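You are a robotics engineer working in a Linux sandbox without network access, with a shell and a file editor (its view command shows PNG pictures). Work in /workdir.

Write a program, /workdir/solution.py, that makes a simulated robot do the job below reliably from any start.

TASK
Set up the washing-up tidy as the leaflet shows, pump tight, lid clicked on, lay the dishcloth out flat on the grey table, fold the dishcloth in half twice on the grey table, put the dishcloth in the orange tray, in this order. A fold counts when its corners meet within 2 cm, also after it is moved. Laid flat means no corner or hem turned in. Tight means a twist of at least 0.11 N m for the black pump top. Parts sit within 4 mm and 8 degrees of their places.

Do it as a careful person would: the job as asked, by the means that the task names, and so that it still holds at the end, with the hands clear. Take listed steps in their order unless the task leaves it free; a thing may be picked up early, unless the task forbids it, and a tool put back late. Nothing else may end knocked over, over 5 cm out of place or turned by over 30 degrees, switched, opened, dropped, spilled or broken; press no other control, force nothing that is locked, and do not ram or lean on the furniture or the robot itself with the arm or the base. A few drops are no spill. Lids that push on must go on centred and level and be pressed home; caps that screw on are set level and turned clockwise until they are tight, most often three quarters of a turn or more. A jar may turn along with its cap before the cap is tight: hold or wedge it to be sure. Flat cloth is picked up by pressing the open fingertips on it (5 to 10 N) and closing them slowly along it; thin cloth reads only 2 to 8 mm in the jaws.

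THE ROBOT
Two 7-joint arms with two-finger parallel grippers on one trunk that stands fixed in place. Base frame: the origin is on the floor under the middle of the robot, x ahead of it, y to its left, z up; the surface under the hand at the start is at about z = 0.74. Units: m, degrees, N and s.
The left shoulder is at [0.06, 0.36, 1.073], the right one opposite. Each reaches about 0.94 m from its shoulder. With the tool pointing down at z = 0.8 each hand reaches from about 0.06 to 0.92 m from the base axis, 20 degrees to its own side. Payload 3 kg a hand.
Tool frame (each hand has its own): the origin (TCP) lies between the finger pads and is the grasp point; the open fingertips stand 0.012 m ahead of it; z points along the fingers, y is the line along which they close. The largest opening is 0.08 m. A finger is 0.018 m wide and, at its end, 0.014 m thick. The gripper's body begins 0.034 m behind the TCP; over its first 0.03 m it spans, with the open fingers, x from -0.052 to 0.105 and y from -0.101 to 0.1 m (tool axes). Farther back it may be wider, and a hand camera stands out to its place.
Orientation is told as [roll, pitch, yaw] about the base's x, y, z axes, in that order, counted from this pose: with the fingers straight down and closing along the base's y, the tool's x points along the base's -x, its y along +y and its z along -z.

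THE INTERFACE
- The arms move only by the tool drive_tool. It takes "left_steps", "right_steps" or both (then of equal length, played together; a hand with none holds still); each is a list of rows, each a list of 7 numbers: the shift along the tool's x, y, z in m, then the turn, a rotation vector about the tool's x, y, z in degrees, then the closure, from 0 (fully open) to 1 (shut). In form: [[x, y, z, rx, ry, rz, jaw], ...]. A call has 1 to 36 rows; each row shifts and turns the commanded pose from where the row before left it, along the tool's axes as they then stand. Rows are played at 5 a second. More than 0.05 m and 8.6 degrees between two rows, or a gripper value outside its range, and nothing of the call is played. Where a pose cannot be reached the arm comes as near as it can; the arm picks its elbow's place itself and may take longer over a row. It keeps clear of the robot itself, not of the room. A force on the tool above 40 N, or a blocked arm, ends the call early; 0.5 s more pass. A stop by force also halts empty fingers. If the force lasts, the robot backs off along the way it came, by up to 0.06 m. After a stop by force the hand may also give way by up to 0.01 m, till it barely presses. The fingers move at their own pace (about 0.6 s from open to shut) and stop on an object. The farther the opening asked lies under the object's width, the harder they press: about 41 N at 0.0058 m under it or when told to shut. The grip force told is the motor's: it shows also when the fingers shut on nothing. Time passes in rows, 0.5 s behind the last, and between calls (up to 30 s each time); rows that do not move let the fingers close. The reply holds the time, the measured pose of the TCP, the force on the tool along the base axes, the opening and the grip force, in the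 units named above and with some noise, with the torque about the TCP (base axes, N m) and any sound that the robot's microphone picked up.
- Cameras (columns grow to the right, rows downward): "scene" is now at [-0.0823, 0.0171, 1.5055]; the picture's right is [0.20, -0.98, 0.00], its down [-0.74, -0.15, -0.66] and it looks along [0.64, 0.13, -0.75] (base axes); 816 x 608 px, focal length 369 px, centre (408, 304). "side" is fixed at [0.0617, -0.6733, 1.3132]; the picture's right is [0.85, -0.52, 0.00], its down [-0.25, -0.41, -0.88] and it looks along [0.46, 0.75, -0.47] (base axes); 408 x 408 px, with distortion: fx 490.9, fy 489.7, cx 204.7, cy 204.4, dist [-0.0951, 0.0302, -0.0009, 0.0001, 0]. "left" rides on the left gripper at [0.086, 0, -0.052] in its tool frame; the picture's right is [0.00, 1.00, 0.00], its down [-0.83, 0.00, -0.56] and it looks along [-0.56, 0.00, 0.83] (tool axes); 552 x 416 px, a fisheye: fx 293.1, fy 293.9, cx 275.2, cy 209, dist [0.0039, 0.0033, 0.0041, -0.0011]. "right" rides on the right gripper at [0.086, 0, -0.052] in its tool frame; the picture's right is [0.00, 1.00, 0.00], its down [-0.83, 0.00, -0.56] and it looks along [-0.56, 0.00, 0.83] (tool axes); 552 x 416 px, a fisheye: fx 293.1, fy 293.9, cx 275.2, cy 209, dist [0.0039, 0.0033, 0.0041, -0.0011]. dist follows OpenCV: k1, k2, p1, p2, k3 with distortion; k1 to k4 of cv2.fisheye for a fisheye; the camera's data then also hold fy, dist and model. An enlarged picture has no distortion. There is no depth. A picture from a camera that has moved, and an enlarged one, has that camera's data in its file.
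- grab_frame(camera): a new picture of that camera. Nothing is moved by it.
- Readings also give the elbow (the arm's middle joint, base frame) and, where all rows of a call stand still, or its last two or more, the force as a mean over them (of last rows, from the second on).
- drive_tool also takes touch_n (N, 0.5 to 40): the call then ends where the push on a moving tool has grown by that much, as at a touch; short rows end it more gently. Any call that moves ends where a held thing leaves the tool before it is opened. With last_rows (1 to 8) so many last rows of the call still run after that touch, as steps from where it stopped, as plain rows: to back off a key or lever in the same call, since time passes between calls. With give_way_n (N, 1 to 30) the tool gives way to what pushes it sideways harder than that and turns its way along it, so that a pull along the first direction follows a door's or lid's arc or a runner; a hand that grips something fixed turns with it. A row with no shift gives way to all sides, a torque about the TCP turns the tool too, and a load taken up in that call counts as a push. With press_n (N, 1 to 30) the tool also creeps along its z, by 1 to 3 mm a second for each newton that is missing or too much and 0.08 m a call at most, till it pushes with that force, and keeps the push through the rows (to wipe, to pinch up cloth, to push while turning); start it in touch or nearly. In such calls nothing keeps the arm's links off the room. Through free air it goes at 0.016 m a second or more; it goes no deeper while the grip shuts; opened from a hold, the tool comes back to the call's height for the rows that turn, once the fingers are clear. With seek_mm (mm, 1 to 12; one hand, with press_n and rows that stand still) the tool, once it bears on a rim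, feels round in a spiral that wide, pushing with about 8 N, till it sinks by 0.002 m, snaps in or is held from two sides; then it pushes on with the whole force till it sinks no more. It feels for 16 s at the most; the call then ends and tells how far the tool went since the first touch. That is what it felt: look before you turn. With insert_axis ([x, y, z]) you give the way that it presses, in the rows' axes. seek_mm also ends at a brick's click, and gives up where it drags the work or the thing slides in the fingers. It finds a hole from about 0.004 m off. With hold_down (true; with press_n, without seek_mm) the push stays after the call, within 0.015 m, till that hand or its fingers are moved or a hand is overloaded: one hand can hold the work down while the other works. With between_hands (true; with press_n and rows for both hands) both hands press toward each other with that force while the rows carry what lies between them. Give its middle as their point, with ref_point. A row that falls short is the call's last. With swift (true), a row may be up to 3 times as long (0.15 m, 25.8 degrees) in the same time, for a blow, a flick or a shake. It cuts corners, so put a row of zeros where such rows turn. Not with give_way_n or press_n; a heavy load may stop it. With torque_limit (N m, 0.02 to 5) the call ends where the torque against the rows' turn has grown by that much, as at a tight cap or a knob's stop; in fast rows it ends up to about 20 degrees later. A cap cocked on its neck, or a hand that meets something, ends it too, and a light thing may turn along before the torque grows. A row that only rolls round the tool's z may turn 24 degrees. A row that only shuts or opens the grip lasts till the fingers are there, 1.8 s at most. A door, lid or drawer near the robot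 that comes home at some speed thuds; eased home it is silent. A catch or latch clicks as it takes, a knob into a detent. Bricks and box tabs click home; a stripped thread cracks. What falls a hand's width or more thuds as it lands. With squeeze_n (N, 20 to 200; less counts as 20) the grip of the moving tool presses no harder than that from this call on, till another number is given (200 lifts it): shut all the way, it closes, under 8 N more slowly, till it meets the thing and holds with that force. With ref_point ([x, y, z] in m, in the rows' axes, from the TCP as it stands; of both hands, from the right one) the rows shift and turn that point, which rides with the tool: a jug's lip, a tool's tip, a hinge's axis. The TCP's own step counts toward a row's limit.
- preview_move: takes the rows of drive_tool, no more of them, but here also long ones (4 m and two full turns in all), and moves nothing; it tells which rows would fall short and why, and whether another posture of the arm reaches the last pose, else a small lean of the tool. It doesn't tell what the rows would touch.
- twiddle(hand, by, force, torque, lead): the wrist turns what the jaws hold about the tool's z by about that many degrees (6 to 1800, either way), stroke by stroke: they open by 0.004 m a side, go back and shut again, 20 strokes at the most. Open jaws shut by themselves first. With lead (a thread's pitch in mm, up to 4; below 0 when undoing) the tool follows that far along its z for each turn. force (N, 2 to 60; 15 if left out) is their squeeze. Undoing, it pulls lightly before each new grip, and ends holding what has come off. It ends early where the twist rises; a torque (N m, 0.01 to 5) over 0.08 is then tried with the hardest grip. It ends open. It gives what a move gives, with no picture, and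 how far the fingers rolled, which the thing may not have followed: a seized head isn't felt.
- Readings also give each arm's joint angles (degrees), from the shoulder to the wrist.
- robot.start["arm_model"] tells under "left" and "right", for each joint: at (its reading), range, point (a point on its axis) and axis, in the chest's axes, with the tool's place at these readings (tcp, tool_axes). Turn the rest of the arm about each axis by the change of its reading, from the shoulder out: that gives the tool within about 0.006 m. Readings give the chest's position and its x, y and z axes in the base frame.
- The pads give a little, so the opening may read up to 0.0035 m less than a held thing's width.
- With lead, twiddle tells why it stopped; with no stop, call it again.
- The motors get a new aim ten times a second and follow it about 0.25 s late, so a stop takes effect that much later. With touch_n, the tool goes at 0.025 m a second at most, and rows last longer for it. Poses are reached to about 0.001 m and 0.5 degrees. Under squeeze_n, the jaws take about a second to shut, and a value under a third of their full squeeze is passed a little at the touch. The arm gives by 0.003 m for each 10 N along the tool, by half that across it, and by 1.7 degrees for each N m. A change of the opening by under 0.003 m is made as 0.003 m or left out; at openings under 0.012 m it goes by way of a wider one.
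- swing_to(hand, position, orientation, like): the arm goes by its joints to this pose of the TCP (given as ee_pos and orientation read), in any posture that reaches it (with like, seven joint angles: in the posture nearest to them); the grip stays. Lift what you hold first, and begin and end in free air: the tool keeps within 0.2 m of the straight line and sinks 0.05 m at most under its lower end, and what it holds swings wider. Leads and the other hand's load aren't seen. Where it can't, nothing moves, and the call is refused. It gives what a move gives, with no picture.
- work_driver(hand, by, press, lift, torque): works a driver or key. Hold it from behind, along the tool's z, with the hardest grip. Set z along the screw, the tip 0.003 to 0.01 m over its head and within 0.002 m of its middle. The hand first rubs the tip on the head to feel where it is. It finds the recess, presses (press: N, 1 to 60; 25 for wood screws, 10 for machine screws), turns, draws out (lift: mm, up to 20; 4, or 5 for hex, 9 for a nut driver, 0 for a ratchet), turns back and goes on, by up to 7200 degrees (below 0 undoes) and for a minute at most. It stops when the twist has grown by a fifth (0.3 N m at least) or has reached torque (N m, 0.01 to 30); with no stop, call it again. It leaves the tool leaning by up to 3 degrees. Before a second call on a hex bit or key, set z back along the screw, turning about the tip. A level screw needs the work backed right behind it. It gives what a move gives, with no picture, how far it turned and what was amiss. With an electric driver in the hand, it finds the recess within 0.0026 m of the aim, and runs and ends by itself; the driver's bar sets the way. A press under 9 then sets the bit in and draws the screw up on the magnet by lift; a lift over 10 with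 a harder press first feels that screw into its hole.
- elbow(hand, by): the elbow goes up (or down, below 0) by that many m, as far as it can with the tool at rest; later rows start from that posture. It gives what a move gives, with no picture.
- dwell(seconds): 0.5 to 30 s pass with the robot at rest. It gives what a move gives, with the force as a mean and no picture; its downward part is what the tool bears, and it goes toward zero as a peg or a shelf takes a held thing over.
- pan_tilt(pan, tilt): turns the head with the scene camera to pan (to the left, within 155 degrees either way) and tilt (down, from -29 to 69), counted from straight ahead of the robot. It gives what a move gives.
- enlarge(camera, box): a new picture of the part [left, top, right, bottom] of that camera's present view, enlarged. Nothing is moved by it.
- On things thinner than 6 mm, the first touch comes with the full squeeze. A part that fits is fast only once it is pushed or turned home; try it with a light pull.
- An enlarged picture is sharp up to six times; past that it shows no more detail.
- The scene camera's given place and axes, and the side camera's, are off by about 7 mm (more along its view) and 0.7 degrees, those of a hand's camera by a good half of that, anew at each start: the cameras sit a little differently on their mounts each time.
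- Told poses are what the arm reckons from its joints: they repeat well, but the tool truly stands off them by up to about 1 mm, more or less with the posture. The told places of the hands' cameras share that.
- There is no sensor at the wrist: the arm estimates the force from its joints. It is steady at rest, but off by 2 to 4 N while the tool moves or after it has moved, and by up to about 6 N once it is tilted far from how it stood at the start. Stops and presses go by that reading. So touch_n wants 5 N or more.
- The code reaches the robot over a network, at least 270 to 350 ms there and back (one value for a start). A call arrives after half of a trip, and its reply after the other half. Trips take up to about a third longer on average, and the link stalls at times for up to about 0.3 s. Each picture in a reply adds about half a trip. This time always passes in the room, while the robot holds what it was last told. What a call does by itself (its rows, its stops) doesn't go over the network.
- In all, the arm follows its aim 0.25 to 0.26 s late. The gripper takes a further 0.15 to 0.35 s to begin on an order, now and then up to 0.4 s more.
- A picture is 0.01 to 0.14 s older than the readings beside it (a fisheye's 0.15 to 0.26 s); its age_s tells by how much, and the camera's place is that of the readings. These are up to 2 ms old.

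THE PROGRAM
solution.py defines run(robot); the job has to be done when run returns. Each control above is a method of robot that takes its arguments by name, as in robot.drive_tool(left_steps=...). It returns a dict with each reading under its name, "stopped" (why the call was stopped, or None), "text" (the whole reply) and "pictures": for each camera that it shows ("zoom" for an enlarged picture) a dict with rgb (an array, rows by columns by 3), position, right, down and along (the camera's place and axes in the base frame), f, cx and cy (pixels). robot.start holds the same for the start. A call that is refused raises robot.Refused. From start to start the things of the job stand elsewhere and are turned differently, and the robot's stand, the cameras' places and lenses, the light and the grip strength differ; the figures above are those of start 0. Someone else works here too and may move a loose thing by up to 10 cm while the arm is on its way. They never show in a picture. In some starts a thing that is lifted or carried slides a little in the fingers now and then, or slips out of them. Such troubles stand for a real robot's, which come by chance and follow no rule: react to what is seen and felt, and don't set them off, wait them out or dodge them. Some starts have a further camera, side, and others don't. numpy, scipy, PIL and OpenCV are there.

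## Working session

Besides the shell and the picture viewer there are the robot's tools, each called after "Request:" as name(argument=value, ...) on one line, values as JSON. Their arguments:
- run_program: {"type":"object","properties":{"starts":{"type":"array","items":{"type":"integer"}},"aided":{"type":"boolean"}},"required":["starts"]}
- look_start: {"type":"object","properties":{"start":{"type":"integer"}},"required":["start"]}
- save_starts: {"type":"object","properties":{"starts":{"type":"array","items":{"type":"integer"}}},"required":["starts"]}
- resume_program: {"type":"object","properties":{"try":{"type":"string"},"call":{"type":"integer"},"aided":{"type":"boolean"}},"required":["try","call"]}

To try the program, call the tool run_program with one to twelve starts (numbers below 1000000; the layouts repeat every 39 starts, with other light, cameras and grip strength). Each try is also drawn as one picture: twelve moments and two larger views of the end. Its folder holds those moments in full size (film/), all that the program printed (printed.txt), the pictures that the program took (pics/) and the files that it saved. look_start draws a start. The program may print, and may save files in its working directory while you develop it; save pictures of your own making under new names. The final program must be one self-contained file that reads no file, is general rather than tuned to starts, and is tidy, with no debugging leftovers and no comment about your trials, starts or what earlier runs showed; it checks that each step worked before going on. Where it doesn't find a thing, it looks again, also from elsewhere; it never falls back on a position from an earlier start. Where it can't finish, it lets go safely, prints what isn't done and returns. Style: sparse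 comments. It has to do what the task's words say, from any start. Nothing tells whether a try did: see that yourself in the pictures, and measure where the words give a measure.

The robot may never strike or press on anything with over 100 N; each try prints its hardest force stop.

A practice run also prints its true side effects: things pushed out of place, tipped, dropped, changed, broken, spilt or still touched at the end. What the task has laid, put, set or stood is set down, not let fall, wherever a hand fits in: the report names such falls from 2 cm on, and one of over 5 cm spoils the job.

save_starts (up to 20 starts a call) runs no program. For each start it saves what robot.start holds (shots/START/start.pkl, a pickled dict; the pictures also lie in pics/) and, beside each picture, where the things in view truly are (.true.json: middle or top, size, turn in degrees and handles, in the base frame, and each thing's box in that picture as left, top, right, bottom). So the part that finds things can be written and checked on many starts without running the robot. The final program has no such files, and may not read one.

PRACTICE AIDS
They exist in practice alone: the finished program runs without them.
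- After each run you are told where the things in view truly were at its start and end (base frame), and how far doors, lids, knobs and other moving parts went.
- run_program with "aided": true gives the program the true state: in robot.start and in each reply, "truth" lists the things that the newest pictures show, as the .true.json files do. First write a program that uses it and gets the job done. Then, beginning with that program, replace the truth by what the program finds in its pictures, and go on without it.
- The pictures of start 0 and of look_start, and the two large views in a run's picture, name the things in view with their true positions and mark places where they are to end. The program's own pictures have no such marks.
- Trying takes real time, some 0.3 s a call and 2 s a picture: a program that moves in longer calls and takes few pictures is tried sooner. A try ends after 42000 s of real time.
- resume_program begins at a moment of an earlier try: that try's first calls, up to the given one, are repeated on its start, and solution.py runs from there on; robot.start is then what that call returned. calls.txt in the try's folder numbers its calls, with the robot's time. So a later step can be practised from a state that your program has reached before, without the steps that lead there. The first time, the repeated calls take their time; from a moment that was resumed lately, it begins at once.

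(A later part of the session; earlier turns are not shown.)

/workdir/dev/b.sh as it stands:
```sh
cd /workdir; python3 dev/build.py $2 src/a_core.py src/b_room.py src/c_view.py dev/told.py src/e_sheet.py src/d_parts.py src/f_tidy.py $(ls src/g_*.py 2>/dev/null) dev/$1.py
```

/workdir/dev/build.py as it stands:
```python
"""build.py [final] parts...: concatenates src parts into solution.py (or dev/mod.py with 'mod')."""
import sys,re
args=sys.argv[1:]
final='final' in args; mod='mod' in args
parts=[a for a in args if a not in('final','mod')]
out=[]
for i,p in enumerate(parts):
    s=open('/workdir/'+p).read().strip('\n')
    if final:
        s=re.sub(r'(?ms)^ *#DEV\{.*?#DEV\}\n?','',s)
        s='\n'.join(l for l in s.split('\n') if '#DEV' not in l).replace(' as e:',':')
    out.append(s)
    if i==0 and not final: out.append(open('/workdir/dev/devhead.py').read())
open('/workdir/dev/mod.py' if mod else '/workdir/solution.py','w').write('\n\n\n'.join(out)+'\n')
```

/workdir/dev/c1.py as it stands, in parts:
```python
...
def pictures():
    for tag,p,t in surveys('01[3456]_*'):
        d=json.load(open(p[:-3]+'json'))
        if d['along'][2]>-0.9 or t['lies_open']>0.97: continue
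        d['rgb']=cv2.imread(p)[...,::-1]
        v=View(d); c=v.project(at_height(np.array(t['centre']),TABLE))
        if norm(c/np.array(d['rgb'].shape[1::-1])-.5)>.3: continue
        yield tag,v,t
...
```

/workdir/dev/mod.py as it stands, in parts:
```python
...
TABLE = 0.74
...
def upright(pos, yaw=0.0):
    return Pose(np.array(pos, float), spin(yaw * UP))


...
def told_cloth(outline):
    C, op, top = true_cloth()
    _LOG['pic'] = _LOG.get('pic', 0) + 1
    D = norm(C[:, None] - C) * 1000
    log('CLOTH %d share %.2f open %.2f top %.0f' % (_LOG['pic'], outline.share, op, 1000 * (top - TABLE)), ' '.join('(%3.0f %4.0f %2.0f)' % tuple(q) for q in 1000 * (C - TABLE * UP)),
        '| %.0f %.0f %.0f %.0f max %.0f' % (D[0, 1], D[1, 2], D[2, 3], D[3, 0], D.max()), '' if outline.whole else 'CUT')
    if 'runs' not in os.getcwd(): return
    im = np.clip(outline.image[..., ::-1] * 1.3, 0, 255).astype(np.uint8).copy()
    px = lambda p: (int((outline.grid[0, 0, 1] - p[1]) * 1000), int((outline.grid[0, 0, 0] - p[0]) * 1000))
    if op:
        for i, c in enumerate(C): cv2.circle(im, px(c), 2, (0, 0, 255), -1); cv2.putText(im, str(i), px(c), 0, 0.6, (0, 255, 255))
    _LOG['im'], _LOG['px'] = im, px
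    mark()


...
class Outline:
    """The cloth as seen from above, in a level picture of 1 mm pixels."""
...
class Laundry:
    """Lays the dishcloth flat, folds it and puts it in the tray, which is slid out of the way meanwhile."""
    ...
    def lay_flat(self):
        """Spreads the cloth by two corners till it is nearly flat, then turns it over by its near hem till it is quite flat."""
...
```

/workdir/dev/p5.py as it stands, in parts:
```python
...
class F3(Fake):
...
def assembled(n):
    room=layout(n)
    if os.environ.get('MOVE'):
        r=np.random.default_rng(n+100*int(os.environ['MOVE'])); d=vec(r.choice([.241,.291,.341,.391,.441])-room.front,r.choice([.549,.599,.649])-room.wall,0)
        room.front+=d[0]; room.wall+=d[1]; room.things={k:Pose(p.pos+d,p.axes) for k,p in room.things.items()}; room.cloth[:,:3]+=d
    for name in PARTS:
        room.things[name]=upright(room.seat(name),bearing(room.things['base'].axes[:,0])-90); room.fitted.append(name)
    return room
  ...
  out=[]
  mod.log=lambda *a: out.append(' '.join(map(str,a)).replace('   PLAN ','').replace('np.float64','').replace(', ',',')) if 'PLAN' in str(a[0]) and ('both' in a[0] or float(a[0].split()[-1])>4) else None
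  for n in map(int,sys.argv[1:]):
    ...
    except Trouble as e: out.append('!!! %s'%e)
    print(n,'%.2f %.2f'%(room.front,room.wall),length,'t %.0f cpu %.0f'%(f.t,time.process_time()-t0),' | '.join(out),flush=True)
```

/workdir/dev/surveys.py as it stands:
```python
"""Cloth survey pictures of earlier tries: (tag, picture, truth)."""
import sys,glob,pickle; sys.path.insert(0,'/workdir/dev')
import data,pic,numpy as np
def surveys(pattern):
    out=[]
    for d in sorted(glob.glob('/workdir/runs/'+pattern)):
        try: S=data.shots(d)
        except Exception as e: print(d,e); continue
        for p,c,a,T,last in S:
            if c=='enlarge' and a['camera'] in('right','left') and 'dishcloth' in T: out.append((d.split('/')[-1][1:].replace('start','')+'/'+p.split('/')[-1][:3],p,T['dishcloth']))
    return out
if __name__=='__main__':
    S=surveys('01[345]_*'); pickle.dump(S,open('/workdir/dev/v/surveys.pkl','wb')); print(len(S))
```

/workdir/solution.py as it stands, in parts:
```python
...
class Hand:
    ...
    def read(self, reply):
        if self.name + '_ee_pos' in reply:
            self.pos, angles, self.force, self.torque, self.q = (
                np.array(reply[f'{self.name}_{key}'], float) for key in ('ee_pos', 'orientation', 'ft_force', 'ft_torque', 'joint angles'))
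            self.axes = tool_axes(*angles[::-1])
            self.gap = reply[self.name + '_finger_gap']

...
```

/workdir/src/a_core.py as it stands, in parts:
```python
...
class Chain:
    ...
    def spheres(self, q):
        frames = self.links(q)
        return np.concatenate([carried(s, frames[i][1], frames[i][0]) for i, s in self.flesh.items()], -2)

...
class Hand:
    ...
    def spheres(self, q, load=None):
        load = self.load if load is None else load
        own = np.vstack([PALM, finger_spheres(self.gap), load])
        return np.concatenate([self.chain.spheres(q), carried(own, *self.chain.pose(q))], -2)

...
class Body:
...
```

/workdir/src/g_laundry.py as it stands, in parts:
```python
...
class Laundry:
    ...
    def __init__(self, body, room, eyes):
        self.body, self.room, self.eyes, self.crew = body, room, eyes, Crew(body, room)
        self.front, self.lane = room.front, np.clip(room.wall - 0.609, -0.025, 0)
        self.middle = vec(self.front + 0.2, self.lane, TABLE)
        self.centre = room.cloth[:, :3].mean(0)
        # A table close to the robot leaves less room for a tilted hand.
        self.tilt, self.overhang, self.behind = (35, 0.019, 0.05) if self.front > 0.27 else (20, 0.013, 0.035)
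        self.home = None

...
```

```bash
cd /workdir && sed -i 's/np.clip(room.wall - 0.609, -0.025, 0)/np.clip(room.wall - 0.609, -0.025, 0.02)/' src/g_laundry.py && sh dev/b.sh r_cloth mod; cd dev; MOVE=1 OMP_NUM_THREADS=1 python3 p5.py 8 18 4| sed 's/(-*90,/(/g; s/apart //g; s/both //g; s/\(\.[0-9][0-9][0-9]\)[0-9]*/\1/g' | cut -c1-150; head -30 c1.py; cat fake.py
```

```text
8 0.24 0.65 0.33 t 254 cpu 6 T | 12.3 (9,12) (-9,0) 0.031 | F | 9.5 (0,25) (0,12) 0.019 | F | S
8 0.24 0.65 0.275 t 266 cpu 5 T | 12.8 (25,25) (-9,12) 0.022 | F | 11.7 (17,25) (-9,25) 0.062 | F | S
18 0.29 0.65 0.33 t 261 cpu 6 T | 11.9 (9,0) (-9,12) 0.006 | F | 6.7 (0,25) (0,25) 0.021 | F | S
18 0.29 0.65 0.275 t 253 cpu 5 T | 9.7 (9,25) (-17,12) 0.021 | F | 8.5 (9,25) (-17,25) 0.018 | F | S | right 4.9 ((-130.194),20,0)
4 0.39 0.65 0.33 t 281 cpu 6 T | 7.1 (0,12) (0,12) 0.018 | F | 2.9 (0,25) (0,25) 0.050 | F | S | right 10.7 (array([ 0.456,-0.14      , 0.76      ]),(
4 0.39 0.65 0.275 t 263 cpu 6 T | 4.8 (0,25) (-9,25) 0.038 | F | 4.6 (9,25) (-9,25) 0.051 | F | S | right 10.7 (array([ 0.456,-0.14      , 0.76      ]
"""Features of cloth outlines with truth."""
import sys,pickle,json,glob,time; sys.path.insert(0,'/workdir/dev')
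import numpy as np, cv2, mod
from mod import *
from surveys import surveys
def hem_fit(o):
    along=np.r_[0,np.cumsum(norm(np.diff(ndimage.gaussian_filter1d(o.edge,4,axis=0,mode='wrap'),axis=0)))]
    s=np.arange(0,along[-1],0.001)
    line=np.stack([np.interp(s,along,c) for c in ndimage.gaussian_filter1d(o.edge,4,axis=0,mode='wrap').T],-1)
    inward=np.cross(UP,unit(ndimage.gaussian_filter1d(line,9,axis=0,order=1,mode='wrap')))
    inward*=np.sign(((o.centre-line)*inward).sum())
    G=o.at(np.pad(line[:,None]+np.arange(-11,44)[:,None]*0.001*inward[:,None],((20,19),(0,0),(0,0)),mode='wrap'))
    best=np.full(len(s),9.0)
    for n in range(4):
        for ph in np.arange(0,0.034,0.002):
            pts=CORNERS[n]+(0.1+ph+np.arange(40)*0.001)[:,None,None]*heading(90*n)[:2]+np.arange(-6,38)[:,None]*0.001*heading(90*n+90)[:2]
            best=np.minimum(best,np.sqrt(np.maximum(cv2.matchTemplate(G,plaid(pts),cv2.TM_SQDIFF).min(1),0)/(40*44)))
    return line,best
def pictures():
    for tag,p,t in surveys('01[3456]_*'):
        d=json.load(open(p[:-3]+'json'))
        if d['along'][2]>-0.9 or t['lies_open']>0.97: continue
        d['rgb']=cv2.imread(p)[...,::-1]
        v=View(d); c=v.project(at_height(np.array(t['centre']),TABLE))
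        if norm(c/np.array(d['rgb'].shape[1::-1])-.5)>.3: continue
        yield tag,v,t
if __name__=='__main__':
  out=[]
  for tag,v,t in pictures():
    C=np.array(t['own_corners'])
"""Kinematic stand-in for the robot: only for catching coding errors and timing plans."""
import sys; sys.path.insert(0,'/workdir/dev')
import numpy as np, mod
from mod import *
from truth import truth, start
class Fake:
    class Refused(Exception): pass
    def __init__(s,n):
        s.start=dict(start(n)); s.T=truth(n); s.start['truth']=list(s.T.values()); s.b=Body(s); s.t=0; s.first=True
        s.q={h.name:h.q for h in (s.b.left,s.b.right)}; s.gap={'left':0.08,'right':0.08}
    def reply(s):
        r={'t':s.t,'stopped':None,'text':'','pictures':s.start['pictures']}
        for h in (s.b.left,s.b.right):
            p,a=h.chain.pose(s.q[h.name]); n=h.name
            r.update({n+'_ee_pos':p.round(4).tolist(),n+'_orientation':Rotation.from_matrix(a*[-1,1,-1]).as_euler('xyz',degrees=True).round(1).tolist(),n+'_ft_force':[0,0,0],n+'_ft_torque':[0,0,0],n+'_joint angles':s.q[n].round(1).tolist(),n+'_finger_gap':s.gap[n],n+'_grasp_force':0})
        return r
    def swing_to(s,hand,position,orientation,like): s.q[hand]=np.array(like); s.t+=2; return s.reply()
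    def drive_tool(s,left_steps=None,right_steps=None,**kw):
        for h,rows in ((s.b.left,left_steps),(s.b.right,right_steps)):
            if not rows: continue
            p,a=h.chain.pose(s.q[h.name])
            for r in rows:
                assert norm(np.array(r[:3]))<0.0501 and (norm(np.array(r[3:6]))<8.6 or abs(r[5])<24.01),r
                p=p+a@r[:3]; a=a@spin(r[3:6]); s.q[h.name]=h.chain.approach(s.q[h.name],p,a,3); s.gap[h.name]=0.08*(1-r[6])
        s.t+=0.8+0.2*len(left_steps or right_steps); return s.reply()
    def __getattr__(s,n): return lambda **kw: s.reply()
```

```bash
cd /workdir/dev && cat > p7.py <<'EOF'
"""One round of lay_flat on real pictures."""
from p5 import *
from c1 import pictures
import re,traceback
class Stop(Exception): pass
class E2(E):
    def find_cloth(s,centre):
        if s.n: raise Stop()
        s.n=1; s.room.cloth=s.o.spheres(); return s.o
mod.trace=lambda *a:None
out=[]
mod.log=lambda *a: out.append(' '.join(map(str,a)).replace('   PLAN ','').replace('np.float64','').replace(', ',','))
for k,(tag,v,t) in enumerate(pictures()):
    if k%int(sys.argv[2])!=int(sys.argv[1]): continue
    n=int(re.findall(r'\d+',tag)[1])%39
    f=F3(n); body=Body(f); room=assembled(n); eyes=E2(body,room); job=Laundry(body,room,eyes); t0=time.process_time(); out.clear()
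    room.things['tray']=upright((min(job.front+0.55,0.94),room.wall-0.789,TABLE),90)
    eyes.o=Outline(v,np.array(t['centre'])); eyes.n=0; job.centre=eyes.o.centre
    try: job.lay_flat()
    except Stop: pass
    print(tag,'%.2f'%room.front,'share %.2f'%eyes.o.share,'t %.0f cpu %.0f'%(f.t,time.process_time()-t0),' | '.join(out),flush=True)
EOF
(OMP_NUM_THREADS=1 timeout 500 python3 p7.py 0 4 > /tmp/a.txt 2>&1 &  OMP_NUM_THREADS=1 timeout 500 python3 p7.py 1 4 > /tmp/b.txt 2>&1; wait); cat /tmp/a.txt /tmp/b.txt | cut -c1-260
```

```text
13_0/019 0.39 share 0.30 t 15 cpu 1 TUG 0.08 0.25 | SLIDE [ 0.691 -0.008] [ 0.727 -0.056] 0 | right 0.3 -120
13_0/108 0.39 share 0.96 t 16 cpu 0 TURN OVER [0.033 0.231] 0.33 |    offer off [104.3 117.9] y -28 true - seen [[-476.0,-106.0,-740.0],[-490.0,183.0,-740.0]] | SLIDE [ 0.645 -0.034] [ 0.531 -0.012] -3 | right 0.2 -120
13_11/021 0.29 share 0.28 t 15 cpu 1 TUG 0.09 0.30 | SLIDE [ 0.548 -0.042] [ 0.551 -0.102] 0 | right 0.2 -90
13_12/090 0.44 share 0.30 t 15 cpu 2 TUG 0.20 0.23 | SLIDE [ 0.715 -0.171] [ 0.756 -0.214] 0 | right 0.2 -90
13_14/044 0.39 share 0.86 t 16 cpu 0 TURN OVER [0.071 0.242] 0.33 |    offer off [ 97.4 139.6] y -46 true - seen [[-469.0,-61.0,-740.0],[-512.0,203.0,-740.0]] | SLIDE [ 0.645 -0.06 ] [ 0.523 -0.038] -9 | right 0.2 -90
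13_16/017 0.39 share 0.32 t 15 cpu 1 TUG 0.08 0.24 | SLIDE [ 0.648 -0.027] [ 0.663 -0.085] 0 | right 0.2 -60
13_19/045 0.39 share 0.80 t 36 cpu 2 both 1.8 (-90,0,0,0) (90,0,0,0) apart 0.051 | SPREAD score 1.0 away ['0.08','0.29'] nip 0 |    HELD [0.004,0.004] |    SPAN 0.326 0.004 0.004
13_19/132 0.39 share 0.18 t 15 cpu 1 TUG 0.33 0.31 | SLIDE [ 0.687 -0.149] [ 0.666 -0.206] 0 | right 0.5 -180
13_9/018 0.39 share 0.30 t 37 cpu 4 both 3.2 (-90,0,0,0) (-90,0,-15,0) apart 0.040 | SPREAD score 0.6 away ['0.11','0.19'] nip 0 |    HELD [0.004,0.004] |    SPAN 0.326 0.004 0.004
13_9/113 0.39 share 0.74 t 36 cpu 2 both 10.5 (-90,-20,25,15) (90,0,-25,-15) apart 0.010 | SPREAD score 1.7 away ['0.07','0.30'] nip 0 |    HELD [0.004,0.004] |    SPAN 0.326 0.004 0.004
14_0/046 0.39 share 0.32 t 15 cpu 1 TUG 0.15 0.21 | SLIDE [ 0.691 -0.014] [ 0.727 -0.062] 0 | right 0.3 -120
14_10/043 0.29 share 0.40 t 36 cpu 4 both 5.1 (-90,0,0,0) (-90,-20,0,0) apart 0.021 | SPREAD score 0.2 away ['0.16','0.13'] nip 0 |    HELD [0.004,0.004] |    SPAN 0.326 0.004 0.004
14_11/094 0.29 share 0.49 t 36 cpu 3 both 2.8 (90,0,0,0) (-90,0,0,0) apart 0.047 | SPREAD score 3.5 away ['0.10','0.15'] nip 0 |    HELD [0.004,0.004] |    SPAN 0.326 0.004 0.004
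14_12/031 0.44 share 0.22 t 15 cpu 1 TUG 0.22 0.22 | SLIDE [0.78  0.101] [0.827 0.139] 0 | left 3.8 -60
14_14/017 0.39 share 0.31 t 15 cpu 1 TUG 0.08 0.23 | SLIDE [ 0.66  -0.087] [ 0.673 -0.146] 0 | right 0.2 -90
14_15/015 0.29 share 0.40 t 38 cpu 4 both 5.8 (-90,-20,15,0) (-90,0,0,0) apart 0.025 | SPREAD score 2.5 away ['0.07','0.08'] nip 0 |    HELD [0.004,0.004] |    SPAN 0.326 0.004 0.004
14_15/101 0.29 share 0.27 t 15 cpu 1 TUG 0.07 0.23 | SLIDE [0.548 0.077] [0.554 0.137] 0 | right 0.3 -120
14_16/101 0.39 share 0.27 t 15 cpu 1 TUG 0.29 0.15 | SLIDE [ 0.619 -0.028] [ 0.634 -0.086] 0 | right 0.2 -60
14_17/046 0.29 share 0.33 t 15 cpu 2 TUG 0.18 0.29 | SLIDE [ 0.587 -0.062] [ 0.608 -0.118] 0 | right 0.2 -60
14_19/033 0.39 share 0.38 t 37 cpu 4 TUG 0.10 0.30 | SLIDE [ 0.815 -0.05 ] [ 0.867 -0.079] 0 | both 11.3 (90,-20,-15,0) (90,20,25,15) apart 0.012 | SPREAD score -0.8 away ['0.10','0.30'] nip 0 |    HELD [0.004,0.004] |    SPAN 0.326 0.004 0.004
14_4/015 0.39 share 0.38 t 37 cpu 4 both 3.2 (-90,0,0,15) (-90,0,0,0) apart 0.009 | SPREAD score -3.0 toward ['0.08','0.33'] nip 0 |    HELD [0.004,0.004] |    SPAN 0.326 0.004 0.004
14_7/090 0.34 share 0.85 t 16 cpu 0 TURN OVER [0.029 0.244] 0.33 |    offer off [ 71.  202.2] y -127 true - seen [[-393.0,8.0,-740.0],[-524.0,266.0,-740.0]] | SLIDE [ 0.587 -0.071] [ 0.463 -0.008] -27 | right 0.2 -120
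14_7/183 0.34 share 0.32 t 15 cpu 1 TUG 0.14 0.25 | SLIDE [ 0.594 -0.013] [0.643 0.02 ] 0 | right 0.2 -90
14_9/076 0.39 share 0.95 t 15 cpu 0 TURN OVER [0.025 0.247] 0.33 |    offer off [55.1 46.4] y -37 true - seen [[-427.0,-78.0,-740.0],[-418.0,202.0,-740.0]] | SLIDE [ 0.578 -0.071] [ 0.526 -0.027] 2 | right 0.3 -60
14_9/143 0.39 share 0.25 t 15 cpu 1 TUG 0.26 0.33 | SLIDE [ 0.597 -0.031] [0.61  0.028] 0 | right 0.3 -60
15_0/103 0.39 share 0.78 t 35 cpu 3 both 1.7 (-90,0,0,0) (90,0,0,0) apart 0.104 | SPREAD score 1.6 away ['0.14','0.22'] nip 0 |    HELD [0.004,0.004] |    SPAN 0.326 0.004 0.004
15_0/193 0.39 share 0.28 t 15 cpu 1 TUG 0.11 0.25 | SLIDE [ 0.692 -0.144] [ 0.739 -0.107] 0 | right 0.3 -120
15_10/108 0.29 share 0.50 t 39 cpu 3 both 6.5 (-90,20,-15,0) (90,0,0,0) apart 0.012 | SPREAD score 2.0 away ['0.07','0.11'] nip 0 |    HELD [0.004,0.004] |    SPAN 0.326 0.004 0.004
15_11/048 0.29 share 0.55 t 37 cpu 3 both 3.1 (-90,0,0,-15) (90,0,0,0) apart 0.050 | SPREAD score 1.6 away ['0.15','0.19'] nip 0 |    HELD [0.004,0.004] |    SPAN 0.326 0.004 0.004
15_11/171 0.29 share 0.22 t 42 cpu 2 both 14.4 (-90,0,-25,-15) (90,20,15,15) apart 0.005 | SPREAD score 1.6 toward ['0.14','0.12'] nip 0 |    HELD [0.004,0.004] |    SPAN 0.326 0.004 0.004
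15_12/102 0.44 share 0.96 t 16 cpu 0 TURN OVER [0.029 0.3  ] 0.275 |    offer off [81.1 85.7] y -56 true - seen [[-503.0,-81.0,-740.0],[-508.0,244.0,-740.0]] | SLIDE [ 0.635 -0.075] [ 0.55  -0.018] -1 | right 0.2 -120
15_12/192 0.44 share 0.25 t 15 cpu 1 TUG 0.21 0.14 | SLIDE [ 0.638 -0.132] [ 0.634 -0.072] 0 | right 0.2 -120
15_13/106 0.34 share 0.33 t 15 cpu 1 TUG 0.09 0.37 | SLIDE [0.722 0.078] [0.725 0.138] 0 | left 0.4 -90
15_14/095 0.39 share 0.51 t 35 cpu 6 both 45.5 (-90,0,0,15) (90,0,0,0) apart -0.051 | both 45.6 (-90,0,0,0) (-90,0,0,15) apart 0.013 | both 4.5 (90,20,15,0) (-90,0,0,0) apart 0.028 | SPREAD score 2.4 away ['0.09','0.10'] nip 0 |    HELD [0.004,0.004] |    SPAN
15_15/044 0.29 share 0.93 t 16 cpu 0 TURN OVER [0.029 0.251] 0.33 |    offer off [ 73.4 140. ] y -100 true - seen [[-345.0,-9.0,-740.0],[-412.0,259.0,-740.0]] | SLIDE [ 0.532 -0.096] [ 0.426 -0.032] -14 | right 0.3 -120
15_15/144 0.29 share 0.48 t 39 cpu 3 both 6.1 (-90,20,-15,0) (90,0,-15,0) apart 0.034 | SPREAD score 2.9 away ['0.10','0.13'] nip 0 |    HELD [0.004,0.004] |    SPAN 0.326 0.004 0.004
15_16/044 0.39 share 0.93 t 16 cpu 0 TURN OVER [0.025 0.237] 0.33 |    offer off [ 93.5 127.3] y -35 true - seen [[-466.0,-85.0,-740.0],[-499.0,175.0,-740.0]] | SLIDE [ 0.641 -0.03 ] [ 0.528 -0.015] -7 | right 0.2 -60
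15_16/174 0.39 share 0.25 t 15 cpu 1 TUG 0.19 0.28 | SLIDE [ 0.645 -0.131] [ 0.589 -0.107] 0 | right 0.2 -90
15_19/108 0.39 share 0.96 t 15 cpu 0 TURN OVER [0.027 0.238] 0.33 |    offer off [62.7 23.4] y -6 true - seen [[-435.0,-123.0,-740.0],[-395.0,156.0,-740.0]] | SLIDE [ 0.574 -0.011] [0.526 0.019] 8 | right 0.2 -120
15_19/197 0.39 share 0.24 t 15 cpu 1 TUG 0.27 0.24 | SLIDE [ 0.547 -0.172] [ 0.493 -0.197] 0 | right 0.5 -180
15_7/079 0.34 share 1.00 t 16 cpu 0 TURN OVER [0.025 0.249] 0.33 |    offer off [ 72.2 104.4] y -16 true - seen [[-394.0,-110.0,-740.0],[-426.0,162.0,-740.0]] | SLIDE [ 0.575 -0.012] [ 0.484 -0.015] -7 | right 0.2 -120
15_9/016 0.39 share 0.30 t 37 cpu 4 both 3.2 (-90,0,0,0) (-90,0,-15,0) apart 0.040 | SPREAD score 0.7 away ['0.11','0.19'] nip 0 |    HELD [0.004,0.004] |    SPAN 0.326 0.004 0.004
15_9/133 0.39 share 1.01 t 16 cpu 0 TURN OVER [0.045 0.308] 0.275 |    offer off [41.4 28.3] y -60 true - seen [[-413.0,-85.0,-740.0],[-400.0,254.0,-740.0]] | SLIDE [ 0.542 -0.087] [ 0.506 -0.019] 2 | right 0.3 -90
16_0/019 0.39 share 0.31 t 15 cpu 2 TUG 0.08 0.25 | SLIDE [ 0.694 -0.006] [ 0.73  -0.054] 0 | right 0.3 -120
16_0/101 0.39 share 0.54 t 35 cpu 3 both 1.6 (-90,0,0,0) (-90,0,0,0) apart 0.056 | SPREAD score -0.1 toward ['0.25','0.22'] nip 0 |    HELD [0.004,0.004] |    SPAN 0.326 0.004 0.004
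16_1/034 0.29 share 0.30 t 15 cpu 1 TUG 0.08 0.25 | SLIDE [ 0.553 -0.035] [ 0.563 -0.094] 0 | right 0.2 -90
16_1/113 0.29 share 0.40 t 15 cpu 0 SLIDE [ 0.441 -0.158] [ 0.491 -0.158] 0 | right 0.3 -60
16_1/245 0.29 share 0.30 t 15 cpu 1 TUG 0.18 0.22 | SLIDE [ 0.381 -0.102] [ 0.382 -0.162] 0 | left 0.3 -180
16_10/048 0.29 share 0.39 t 15 cpu 1 TUG 0.34 0.20 | SLIDE [0.6   0.188] [0.632 0.238] 0 | left 0.6 0
16_10/200 0.29 share 0.48 t 35 cpu 3 both 3.0 (-90,0,0,0) (-90,0,0,0) apart 0.052 | SPREAD score 3.3 toward ['0.09','0.14'] nip 0 |    HELD [0.004,0.004] |    SPAN 0.326 0.004 0.004
16_11/022 0.29 share 0.27 t 15 cpu 1 TUG 0.09 0.31 | SLIDE [ 0.553 -0.034] [ 0.556 -0.094] 0 | right 0.2 -90
16_11/086 0.29 share 0.36 t 15 cpu 1 TUG 0.17 0.30 | SLIDE [ 0.539 -0.15 ] [ 0.558 -0.207] 0 | right 0.2 -120
16_11/161 0.29 share 0.68 t 37 cpu 2 both 7.3 (-90,20,0,0) (-90,0,15,0) apart 0.008 | SPREAD score 1.0 away ['0.12','0.34'] nip 0 |    HELD [0.004,0.004] |    SPAN 0.326 0.004 0.004
16_14/045 0.39 share 0.39 t 37 cpu 3 both 3.5 (90,0,0,-15) (-90,0,0,15) apart 0.029 | SPREAD score 1.8 away ['0.08','0.15'] nip 0 |    HELD [0.004,0.004] |    SPAN 0.326 0.004 0.004
16_14/235 0.39 share 0.26 t 17 cpu 4 TUG 0.29 0.28 | SLIDE [ 0.527 -0.283] [ 0.48  -0.321] 0 | both 93.0 (-90,0,-25,-15) (-90,0,25,15) apart 0.020 | both 89.4 (90,0,0,-15) (90,20,0,0) apart -0.054 | both 47.5 (-90,0,0,15) (90,-20,0,0) apart -0.089 | SLIDE [ 0.
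16_15/044 0.29 share 0.44 t 38 cpu 4 both 47.8 (90,-20,0,0) (-90,0,0,0) apart 0.040 | both 2.8 (-90,0,0,0) (-90,0,0,15) apart 0.022 | SPREAD score -0.7 toward ['0.28','0.10'] nip 0 |    HELD [0.004,0.004] |    SPAN 0.326 0.004 0.004
16_15/225 0.29 share 0.49 t 35 cpu 3 both 2.3 (-90,0,0,0) (90,0,0,0) apart 0.061 | SPREAD score 1.9 away ['0.10','0.17'] nip 0 |    HELD [0.004,0.004] |    SPAN 0.326 0.004 0.004
16_16/019 0.39 share 0.32 t 15 cpu 1 TUG 0.09 0.26 | SLIDE [ 0.652 -0.022] [ 0.667 -0.08 ] 0 | right 0.2 -60
16_16/086 0.39 share 0.89 t 15 cpu 0 TURN OVER [0.027 0.23 ] 0.275 |    offer off [34.1 48. ] y -43 true - seen [[-406.0,-102.0,-740.0],[-420.0,207.0,-740.0]] | SLIDE [ 0.544 -0.054] [ 0.501 -0.015] -3 | right 0.2 -90
16_16/225 0.39 share 0.30 t 36 cpu 4 TUG 0.34 0.20 | SLIDE [ 0.597 -0.266] [ 0.584 -0.324] 0 | both 93.6 (-90,0,0,0) (90,-20,25,15) apart -0.036 | both 133.7 (-90,0,0,0) (90,-20,15,0) apart -0.051 | both 5.2 (-90,0,0,0) (90,-20,15,0) apart 0.030 | SPREAD score
16_2/044 0.29 share 0.46 t 37 cpu 3 both 3.8 (90,-20,0,0) (-90,0,0,0) apart 0.040 | SPREAD score 2.6 away ['0.08','0.10'] nip 0 |    HELD [0.004,0.004] |    SPAN 0.326 0.004 0.004
16_2/130 0.29 share 0.67 t 36 cpu 2 both 2.7 (-90,0,0,0) (90,0,0,0) apart 0.027 | SPREAD score 0.4 away ['0.23','0.20'] nip 0 |    HELD [0.004,0.004] |    SPAN 0.326 0.004 0.004
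16_3/048 0.29 share 0.33 t 37 cpu 4 both 2.5 (-90,0,0,0) (-90,0,0,0) apart 0.040 | SPREAD score 1.0 away ['0.15','0.11'] nip 0 |    HELD [0.004,0.004] |    SPAN 0.326 0.004 0.004
16_7/022 0.34 share 0.28 t 37 cpu 4 TUG 0.28 0.26 | SLIDE [0.719 0.132] [0.777 0.148] 0 | both 2.8 (-90,0,0,0) (-90,0,-15,0) apart 0.040 | SPREAD score -1.2 away ['0.28','0.26'] nip 0 |    HELD [0.004,0.004] |    SPAN 0.326 0.004 0.004
16_7/078 0.34 share 0.42 t 15 cpu 1 TUG 0.17 0.21 | SLIDE [ 0.598 -0.17 ] [ 0.603 -0.229] 0 | right 1.1 -180
16_7/185 0.34 share 1.02 t 15 cpu 0 TURN OVER [0.029 0.255] 0.33 |    offer off [72.4 52.8] y -3 true - seen [[-394.0,-127.0,-740.0],[-375.0,153.0,-740.0]] | SLIDE [ 0.553 -0.019] [ 0.487 -0.004] 4 | right 0.2 -120
16_7/265 0.34 share 0.36 t 15 cpu 0 SLIDE [0.443 0.044] [0.493 0.044] 0 | right 0.3 -90
16_8/022 0.24 share 0.29 t 15 cpu 1 TUG 0.10 0.22 | SLIDE [0.469 0.013] [ 0.467 -0.047] 0 | right 0.2 -90
16_8/096 0.24 share 0.72 t 34 cpu 2 both 4.7 (-90,0,0,0) (90,0,0,0) apart 0.108 | SPREAD score 3.5 away ['0.08','0.10'] nip 0 |    HELD [0.004,0.004] |    SPAN 0.326 0.004 0.004
16_9/045 0.39 share 0.38 t 15 cpu 1 TUG 0.07 0.24 | SLIDE [ 0.671 -0.152] [ 0.674 -0.212] 0 | right 0.3 -60
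16_9/152 0.39 share 0.99 t 16 cpu 0 TURN OVER [0.025 0.251] 0.33 |    offer off [76.3 67.3] y -53 true - seen [[-448.0,-60.0,-740.0],[-439.0,216.0,-740.0]] | SLIDE [ 0.608 -0.079] [ 0.534 -0.019] 2 | right 0.3 -60
16_9/303 0.39 share 0.36 t 36 cpu 3 both 6.4 (-90,0,-15,0) (-90,0,0,15) apart 0.019 | SPREAD score -0.8 toward ['0.30','0.15'] nip 0 |    HELD [0.004,0.004] |    SPAN 0.326 0.004 0.004
13_0/043 0.39 share 0.24 t 15 cpu 1 TUG 0.30 0.20 | SLIDE [ 0.785 -0.112] [ 0.807 -0.167] 0 | right 2.1 -90
13_0/122 0.39 share 1.01 t 16 cpu 0 TURN OVER [0.031 0.226] 0.33 |    offer off [86.8 96. ] y -8 true - seen [[-459.0,-123.0,-740.0],[-468.0,160.0,-740.0]] | SLIDE [ 0.631 -0.016] [ 0.537 -0.013] -2 | right 0.2 -120
13_12/017 0.44 share 0.21 t 15 cpu 1 TUG 0.14 0.36 | SLIDE [ 0.708 -0.04 ] [ 0.71 -0.1 ] 0 | right 0.2 -90
13_12/107 0.44 share 0.31 t 15 cpu 1 TUG 0.21 0.25 | SLIDE [ 0.713 -0.171] [ 0.755 -0.214] 0 | right 0.2 -90
13_15/017 0.29 share 0.40 t 38 cpu 4 both 5.9 (-90,-20,15,0) (-90,0,0,0) apart 0.024 | SPREAD score 2.5 away ['0.07','0.08'] nip 0 |    HELD [0.004,0.004] |    SPAN 0.326 0.004 0.004
13_16/042 0.39 share 0.96 t 16 cpu 0 TURN OVER [0.025 0.241] 0.33 |    offer off [110.9  98.9] y 11 true - seen [[-483.0,-133.0,-740.0],[-471.0,132.0,-740.0]] | SLIDE [ 0.639 -0.013] [ 0.532 -0.016] 3 | right 0.2 -60
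13_19/067 0.39 share 0.24 t 15 cpu 1 TUG 0.32 0.26 | SLIDE [0.64  0.036] [0.584 0.059] 0 | right 0.2 -120
13_4/017 0.39 share 0.38 t 18 cpu 4 SLIDE [0.784 0.057] [0.591 0.02 ] 0 | left 0.6 -90
13_9/043 0.39 share 0.82 t 15 cpu 0 TURN OVER [0.025 0.245] 0.33 |    offer off [46.7 61.5] y -45 true - seen [[-419.0,-65.0,-740.0],[-433.0,205.0,-740.0]] | SLIDE [ 0.561 -0.06 ] [ 0.505 -0.021] -3 | right 0.3 -60
13_9/134 0.39 share 0.79 t 37 cpu 3 both 6.5 (-90,20,0,0) (-90,0,25,15) apart 0.012 | SPREAD score 1.0 away ['0.31','0.08'] nip 0 |    HELD [0.004,0.004] |    SPAN 0.326 0.004 0.004
14_0/061 0.39 share 0.32 t 15 cpu 2 TUG 0.20 0.22 | SLIDE [ 0.693 -0.018] [ 0.73  -0.066] 0 | right 0.3 -120
14_10/072 0.29 share 0.93 t 15 cpu 0 TURN OVER [0.033 0.299] 0.275 |    offer off [38.3 45.4] y 3 true - seen [[-310.0,-156.0,-740.0],[-317.0,170.0,-740.0]] | SLIDE [ 0.443 -0.01 ] [ 0.398 -0.017] -1 | right 0.3 -90
14_11/113 0.29 share 0.31 t 37 cpu 3 both 2.6 (-90,0,0,0) (-90,0,0,0) apart 0.031 | SPREAD score -0.3 toward ['0.12','0.19'] nip 0 |    HELD [0.004,0.004] |    SPAN 0.326 0.004 0.004
14_12/045 0.44 share 0.23 t 36 cpu 3 TUG 0.24 0.22 | SLIDE [0.8   0.107] [0.85 0.14] 0 | both 3.4 (-90,0,-15,0) (-90,0,0,15) apart 0.022 | SPREAD score -1.2 away ['0.24','0.22'] nip 0 |    HELD [0.004,0.004] |    SPAN 0.326 0.004 0.004
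14_14/068 0.39 share 0.51 t 36 cpu 3 both 3.2 (90,0,15,0) (-90,0,0,0) apart 0.031 | SPREAD score 2.9 away ['0.11','0.12'] nip 0 |    HELD [0.004,0.004] |    SPAN 0.326 0.004 0.004
14_15/045 0.29 share 0.99 t 16 cpu 0 TURN OVER [0.025 0.247] 0.33 |    offer off [81.  69.3] y -33 true - seen [[-353.0,-78.0,-740.0],[-341.0,194.0,-740.0]] | SLIDE [ 0.512 -0.069] [ 0.435 -0.027] 2 | right 0.3 -120
14_15/117 0.29 share 0.22 t 15 cpu 1 TUG 0.26 0.27 | SLIDE [ 0.555 -0.059] [0.557 0.001] 0 | right 0.3 -120
14_16/117 0.39 share 0.26 t 37 cpu 3 both 2.3 (-90,0,0,0) (-90,0,0,0) apart 0.027 | SPREAD score 1.5 toward ['0.11','0.11'] nip 0 |    HELD [0.004,0.004] |    SPAN 0.326 0.004 0.004
14_17/073 0.29 share 0.38 t 36 cpu 4 both 4.6 (-90,-20,0,0) (-90,0,0,15) apart 0.011 | SPREAD score -1.3 toward ['0.22','0.19'] nip 0 |    HELD [0.004,0.004] |    SPAN 0.326 0.004 0.004
14_19/064 0.39 share 0.82 t 15 cpu 0 TURN OVER [0.032 0.295] 0.275 |    offer off [20.1 22. ] y -6 true - seen [[-392.0,-145.0,-740.0],[-394.0,177.0,-740.0]] | SLIDE [ 0.504 -0.018] [ 0.48  -0.012] 0 | right 0.2 -120
14_7/018 0.34 share 0.28 t 15 cpu 1 TUG 0.27 0.30 | SLIDE [0.621 0.004] [ 0.625 -0.056] 0 | right 0.2 -90
14_7/115 0.34 share 1.01 t 15 cpu 0 TURN OVER [0.048 0.317] 0.275 |    offer off [10.4 40. ] y -13 true - seen [[-332.0,-148.0,-740.0],[-362.0,193.0,-740.0]] | SLIDE [ 0.484 -0.016] [ 0.456 -0.015] -5 | right 0.3 -120
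14_9/016 0.39 share 0.30 t 37 cpu 3 both 3.2 (-90,0,0,0) (-90,0,-15,0) apart 0.040 | SPREAD score 0.7 away ['0.11','0.19'] nip 0 |    HELD [0.004,0.004] |    SPAN 0.326 0.004 0.004
14_9/090 0.39 share 0.95 t 15 cpu 0 TURN OVER [0.028 0.245] 0.33 |    offer off [42.7 36.3] y -34 true - seen [[-415.0,-81.0,-740.0],[-408.0,199.0,-740.0]] | SLIDE [ 0.568 -0.07 ] [ 0.527 -0.03 ] 1 | right 0.3 -60
15_0/016 0.39 share 0.30 t 15 cpu 1 TUG 0.08 0.25 | SLIDE [ 0.692 -0.008] [ 0.727 -0.056] 0 | right 0.3 -120
15_0/128 0.39 share 0.99 t 15 cpu 0 TURN OVER [0.028 0.321] 0.275 |    offer off [16.8 69.7] y -9 true - seen [[-389.0,-152.0,-740.0],[-442.0,190.0,-740.0]] | SLIDE [ 0.546 -0.013] [ 0.499 -0.025] -9 | right 0.2 -90
15_10/015 0.29 share 0.30 t 15 cpu 2 TUG 0.29 0.28 | SLIDE [0.603 0.216] [0.646 0.258] 0 | left 0.8 0
15_10/129 0.29 share 0.26 t 37 cpu 3 both 2.6 (-90,0,0,0) (-90,0,0,15) apart 0.022 | SPREAD score 1.7 toward ['0.17','0.09'] nip 0 |    HELD [0.004,0.004] |    SPAN 0.326 0.004 0.004
15_11/076 0.29 share 0.74 t 37 cpu 3 both 3.2 (-90,0,0,-15) (90,0,0,0) apart 0.057 | SPREAD score 1.5 away ['0.17','0.22'] nip 0 |    HELD [0.004,0.004] |    SPAN 0.326 0.004 0.004
15_12/015 0.44 share 0.21 t 15 cpu 1 TUG 0.14 0.36 | SLIDE [ 0.708 -0.04 ] [ 0.71 -0.1 ] 0 | right 0.2 -90
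15_12/128 0.44 share 0.91 t 15 cpu 0 TURN OVER [0.033 0.298] 0.275 |    offer off [45.5 56.4] y -48 true - seen [[-468.0,-89.0,-740.0],[-478.0,235.0,-740.0]] | SLIDE [ 0.596 -0.052] [ 0.543 -0.006] -2 | right 0.2 -120
15_13/015 0.34 share 0.21 t 15 cpu 1 TUG 0.24 0.34 | SLIDE [0.524 0.006] [ 0.51  -0.052] 0 | right 0.3 -120
15_13/131 0.34 share 0.34 t 15 cpu 1 TUG 0.07 0.34 | SLIDE [0.716 0.077] [0.721 0.137] 0 | left 0.4 -90
15_14/116 0.39 share 0.28 t 36 cpu 3 both 2.9 (-90,0,0,15) (-90,0,0,-15) apart 0.040 | SPREAD score 1.6 away ['0.10','0.12'] nip 0 |    HELD [0.004,0.004] |    SPAN 0.326 0.004 0.004
15_15/073 0.29 share 0.81 t 15 cpu 0 TURN OVER [0.029 0.254] 0.33 |    offer off [36.5 54.6] y -34 true - seen [[-309.0,-80.0,-740.0],[-327.0,199.0,-740.0]] | SLIDE [ 0.451 -0.063] [ 0.403 -0.036] -4 | right 0.3 -60
15_15/163 0.29 share 0.27 t 15 cpu 1 TUG 0.22 0.16 | SLIDE [ 0.428 -0.062] [ 0.374 -0.089] 0 | right 0.3 -60
15_16/074 0.39 share 0.90 t 15 cpu 0 TURN OVER [0.029 0.244] 0.33 |    offer off [40.6 28.9] y -11 true - seen [[-413.0,-113.0,-740.0],[-401.0,156.0,-740.0]] | SLIDE [ 0.559 -0.028] [ 0.521 -0.009] 2 | right 0.2 -90
15_19/018 0.39 share 0.30 t 15 cpu 1 TUG 0.25 0.37 | SLIDE [0.663 0.007] [ 0.651 -0.052] 0 | right 0.2 -120
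15_19/134 0.39 share 0.92 t 16 cpu 0 TURN OVER [0.028 0.247] 0.33 |    offer off [84.8 86.9] y -17 true - seen [[-457.0,-110.0,-740.0],[-459.0,164.0,-740.0]] | SLIDE [ 0.607 -0.024] [ 0.518 -0.007] 0 | right 0.2 -120
15_4/016 0.39 share 0.43 t 17 cpu 4 both 52.2 (-90,0,-15,0) (90,20,25,15) apart 0.013 | both 91.7 (90,0,25,15) (-90,0,0,0) apart -0.076 | both 92.9 (-90,0,0,15) (-90,20,25,15) apart -0.090 | SLIDE [0.748 0.028] [0.591 0.02 ] 0 | left 0.4 -90
15_7/126 0.34 share 0.53 t 38 cpu 3 both 5.6 (-90,20,-15,0) (90,0,0,0) apart 0.025 | SPREAD score 2.4 away ['0.11','0.11'] nip 0 |    HELD [0.004,0.004] |    SPAN 0.326 0.004 0.004
15_9/048 0.39 share 0.81 t 37 cpu 2 both 7.6 (-90,20,-15,-15) (-90,0,15,15) apart 0.015 | SPREAD score 0.9 away ['0.07','0.13'] nip 0 |    HELD [0.004,0.004] |    SPAN 0.326 0.004 0.004
15_9/153 0.39 share 0.55 t 15 cpu 1 TUG 0.21 0.25 | SLIDE [0.677 0.07 ] [0.701 0.126] 0 | left 0.3 -180
16_0/022 0.39 share 0.30 t 15 cpu 1 TUG 0.08 0.27 | SLIDE [ 0.693 -0.009] [ 0.728 -0.057] 0 | right 0.3 -120
16_0/123 0.39 share 0.28 t 15 cpu 0 SLIDE [ 0.473 -0.049] [ 0.523 -0.049] 0 | right 0.2 -60
16_1/048 0.29 share 0.41 t 37 cpu 4 both 2.7 (90,0,0,0) (-90,0,0,0) apart 0.036 | SPREAD score 1.9 away ['0.09','0.14'] nip 0 |    HELD [0.004,0.004] |    SPAN 0.326 0.004 0.004
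16_1/141 0.29 share 0.80 t 16 cpu 0 TURN OVER [0.04  0.214] 0.33 |    offer off [50.5 65.6] y -52 true - seen [[-322.0,-45.0,-740.0],[-338.0,199.0,-740.0]] | SLIDE [ 0.464 -0.086] [ 0.403 -0.04 ] -4 | right 0.2 -60
16_10/019 0.29 share 0.30 t 15 cpu 2 TUG 0.28 0.27 | SLIDE [0.6   0.215] [0.643 0.257] 0 | left 0.7 0
16_10/079 0.29 share 0.92 t 15 cpu 0 TURN OVER [0.046 0.298] 0.275 |    offer off [57.7 78.2] y -9 true - seen [[-330.0,-143.0,-740.0],[-350.0,180.0,-740.0]] | SLIDE [ 0.468 -0.026] [ 0.396 -0.025] -4 | right 0.3 -120
16_10/214 0.29 share 0.48 t 35 cpu 3 both 3.2 (-90,0,0,15) (-90,0,0,0) apart 0.033 | SPREAD score 3.3 toward ['0.08','0.13'] nip 0 |    HELD [0.004,0.004] |    SPAN 0.326 0.004 0.004
16_11/034 0.29 share 0.28 t 15 cpu 1 TUG 0.09 0.30 | SLIDE [ 0.547 -0.041] [ 0.551 -0.101] 0 | right 0.2 -90
16_11/095 0.29 share 0.39 t 15 cpu 1 TUG 0.17 0.27 | SLIDE [ 0.539 -0.194] [ 0.558 -0.251] 0 | right 0.5 -180
16_14/019 0.39 share 0.29 t 15 cpu 1 TUG 0.07 0.24 | SLIDE [ 0.645 -0.088] [ 0.648 -0.148] 0 | right 0.2 -90
16_14/167 0.39 share 0.49 t 35 cpu 3 both 2.4 (90,0,0,-15) (90,0,0,15) apart 0.036 | SPREAD score 1.9 away ['0.11','0.16'] nip 0 |    HELD [0.004,0.004] |    SPAN 0.326 0.004 0.004
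16_15/019 0.29 share 0.34 t 15 cpu 1 TUG 0.07 0.31 | SLIDE [ 0.606 -0.095] [ 0.626 -0.151] 0 | right 0.3 -120
16_15/081 0.29 share 0.61 t 36 cpu 3 both 2.9 (-90,0,0,0) (90,0,0,0) apart 0.021 | SPREAD score 2.2 away ['0.16','0.06'] nip 0 |    HELD [0.004,0.004] |    SPAN 0.326 0.004 0.004
16_15/249 0.29 share 0.26 t 15 cpu 1 TUG 0.25 0.10 | SLIDE [ 0.38  -0.064] [ 0.326 -0.089] 0 | left 0.3 -90
16_16/022 0.39 share 0.31 t 15 cpu 1 TUG 0.09 0.29 | SLIDE [ 0.65  -0.027] [ 0.665 -0.085] 0 | right 0.2 -60
16_16/151 0.39 share 0.33 t 15 cpu 0 SLIDE [ 0.526 -0.   ] [ 0.576 -0.   ] 0 | right 0.2 -90
16_2/019 0.29 share 0.37 t 15 cpu 1 TUG 0.06 0.22 | SLIDE [ 0.586 -0.056] [ 0.607 -0.113] 0 | right 0.2 -90
16_2/080 0.29 share 0.69 t 36 cpu 3 both 2.9 (-90,0,0,0) (90,0,0,0) apart 0.025 | SPREAD score 1.2 away ['0.08','0.19'] nip 0 |    HELD [0.004,0.004] |    SPAN 0.326 0.004 0.004
16_3/019 0.29 share 0.30 t 15 cpu 1 TUG 0.21 0.22 | SLIDE [ 0.543 -0.05 ] [ 0.56  -0.108] 0 | right 0.2 -90
16_3/196 0.29 share 0.31 t 37 cpu 3 both 6.2 (-90,0,-15,0) (-90,0,-15,0) apart 0.009 | SPREAD score -0.0 away ['0.18','0.32'] nip 0 |    HELD [0.004,0.004] |    SPAN 0.326 0.004 0.004
16_7/034 0.34 share 0.28 t 15 cpu 1 TUG 0.27 0.32 | SLIDE [0.615 0.011] [ 0.612 -0.049] 0 | right 0.2 -90
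16_7/095 0.34 share 0.38 t 15 cpu 1 TUG 0.27 0.29 | SLIDE [ 0.585 -0.165] [ 0.582 -0.225] 0 | right 0.9 -180
16_7/204 0.34 share 1.03 t 15 cpu 0 TURN OVER [0.025 0.254] 0.33 |    offer off [71.4 51.6] y -5 true - seen [[-393.0,-124.0,-740.0],[-374.0,154.0,-740.0]] | SLIDE [ 0.552 -0.021] [ 0.488 -0.003] 4 | right 0.2 -120
16_7/306 0.34 share 0.36 t 15 cpu 1 TUG 0.11 0.26 | SLIDE [ 0.619 -0.196] [ 0.678 -0.2  ] 0 | right 0.5 -150
16_8/034 0.24 share 0.29 t 15 cpu 1 TUG 0.08 0.24 | SLIDE [0.475 0.012] [ 0.474 -0.048] 0 | right 0.2 -90
16_9/019 0.39 share 0.31 t 15 cpu 1 TUG 0.13 0.21 | SLIDE [ 0.663 -0.097] [ 0.671 -0.156] 0 | right 0.3 -60
16_9/056 0.39 share 0.44 t 15 cpu 1 TUG 0.07 0.29 | SLIDE [ 0.658 -0.199] [ 0.659 -0.259] 0 | right 0.5 -180
16_9/170 0.39 share 1.00 t 16 cpu 0 TURN OVER [0.025 0.25 ] 0.33 |    offer off [72.7 63.4] y -55 true - seen [[-445.0,-58.0,-740.0],[-435.0,217.0,-740.0]] | SLIDE [ 0.605 -0.08 ] [ 0.535 -0.017] 2 | right 0.3 -60
16_9/312 0.39 share 0.36 t 15 cpu 1 TUG 0.15 0.31 | SLIDE [ 0.557 -0.143] [ 0.497 -0.138] 0 | right 0.3 -90
```

```bash
cd /workdir && sh dev/b.sh r_cloth && python3 -c "import ast;ast.parse(open('solution.py').read())" && wc -l solution.py && sed -n '/def explore/,/def find_tray/p' src/d_parts.py && cat dev/devhead.py
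```

```text
1988 solution.py
    def explore(self):
        """Finds the table and all that is on it, and how the camera sits on its mount."""
        room = self.room
        first = self.visit(vec(0.48, 0.3, TABLE), 0.5, yaws=(0, -15, 15))
        self.find_edges(first)
        self.survey(calibrate=True)
        first.correct(self.mount)
        self.find_edges(first)
        self.find_tray()
        self.find_cloth(vec(room.front + 0.26, room.wall - 0.5, TABLE))

    def find_edges(self, sight):
        places, rise = light_steps(sight, vec(0.2, 0.05, TABLE), heading(0), vec(0, 0.45, 0))
        steps = np.flatnonzero((rise > 0.035) & (rise == ndimage.maximum_filter1d(rise, 21)))
        if not len(steps):
            raise Trouble('the front edge of the table is not in view')
        self.room.front = places[steps[-1], 0]
        places, rise = light_steps(sight, vec(self.room.front + 0.02, 0.45, TABLE), heading(90), vec(0.25, 0, 0))
        self.room.wall = places[rise.argmin(), 1] + 0.01
        log('edges %.4f %.4f' % (self.room.front, self.room.wall))  #DEV

    def find_tray(self):
import os, sys, time, pickle
_LOG = {'f': None, 't0': time.time(), 'n': 0, 'truth': {}, 'rec': []}
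def log(*a):
    if _LOG['f'] is None:
        _LOG['f'] = open('log.txt', 'w', buffering=1) if 'runs' in os.getcwd() else sys.stdout
        np.set_printoptions(precision=4, suppress=True, linewidth=220)
    print(*a, file=_LOG['f'])
def start_no():
    return int(os.getcwd().split('start')[-1].split('_')[0])
def trace(body, control, arguments, reply):
    _LOG['n'] += 1
    for t in reply.get('truth', []) or []:
        _LOG['truth'][t['name']] = t
    opts = {k: (np.round(v, 3).tolist() if isinstance(v, (list, float)) else v) for k, v in arguments.items() if not k.endswith('_steps') and k not in ('like', 'position', 'orientation', 'hand', 'insert_axis')}
    hands = [h for h in (body.left, body.right) if h.name + '_steps' in arguments or arguments.get('hand') == h.name]
    n = [len(v) for k, v in arguments.items() if k.endswith('_steps')][:1]
    known = ('stopped', 'text', 't', 'chest position', 'chest axes', 'head pan, tilt', 'pictures', 'truth', 'taken')
    extra = {k: v for k, v in reply.items() if k not in known and not k.startswith(('left', 'right', 'stopped'))}
    s = ' '.join('%s%s o%s F%s T%s g%.4f' % (h.name[0].upper(), h.pos.tolist(), reply[h.name + '_orientation'], h.force.tolist(), np.round(h.torque, 2).tolist(), h.gap) for h in hands if h.name + '_ee_pos' in reply)
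    extra.update({k[-10:]: v for k, v in reply.items() if k.endswith('mean force') and any(k.startswith(h.name) for h in hands) and 'press_n' in arguments})
    log('  #%d t%.1f %s%s %s %s %s %s' % (_LOG['n'], reply.get('t', -1), control[:5], n or '', opts or '', s.replace(', ', ','), 'STOP:' + reply['stopped'].split('; the comm')[0].replace('stopped in ', '').replace('the force on the tool changed by as much as was asked', 'touch') if reply.get('stopped') else '', extra or ''))
    _LOG['rec'].append((control, arguments, {k: v for k, v in reply.items() if k != 'pictures'}))
    if 'runs' in os.getcwd():
        with open('rec.pkl', 'ab') as f: pickle.dump(_LOG['rec'][-1], f)
def resumed(robot):
    """Fills in what a resumed start lacks; tells whether this is a resumed run."""
    if 'arm_model' in robot.start and robot.start.get('t', 0) == 0: return False
    s = pickle.load(open('/workdir/shots/0/start.pkl', 'rb'))
    log('resumed with', [k for k in robot.start if not k.startswith(('left', 'right'))])
    robot.start.setdefault('arm_model', s['arm_model'])
    return True
```

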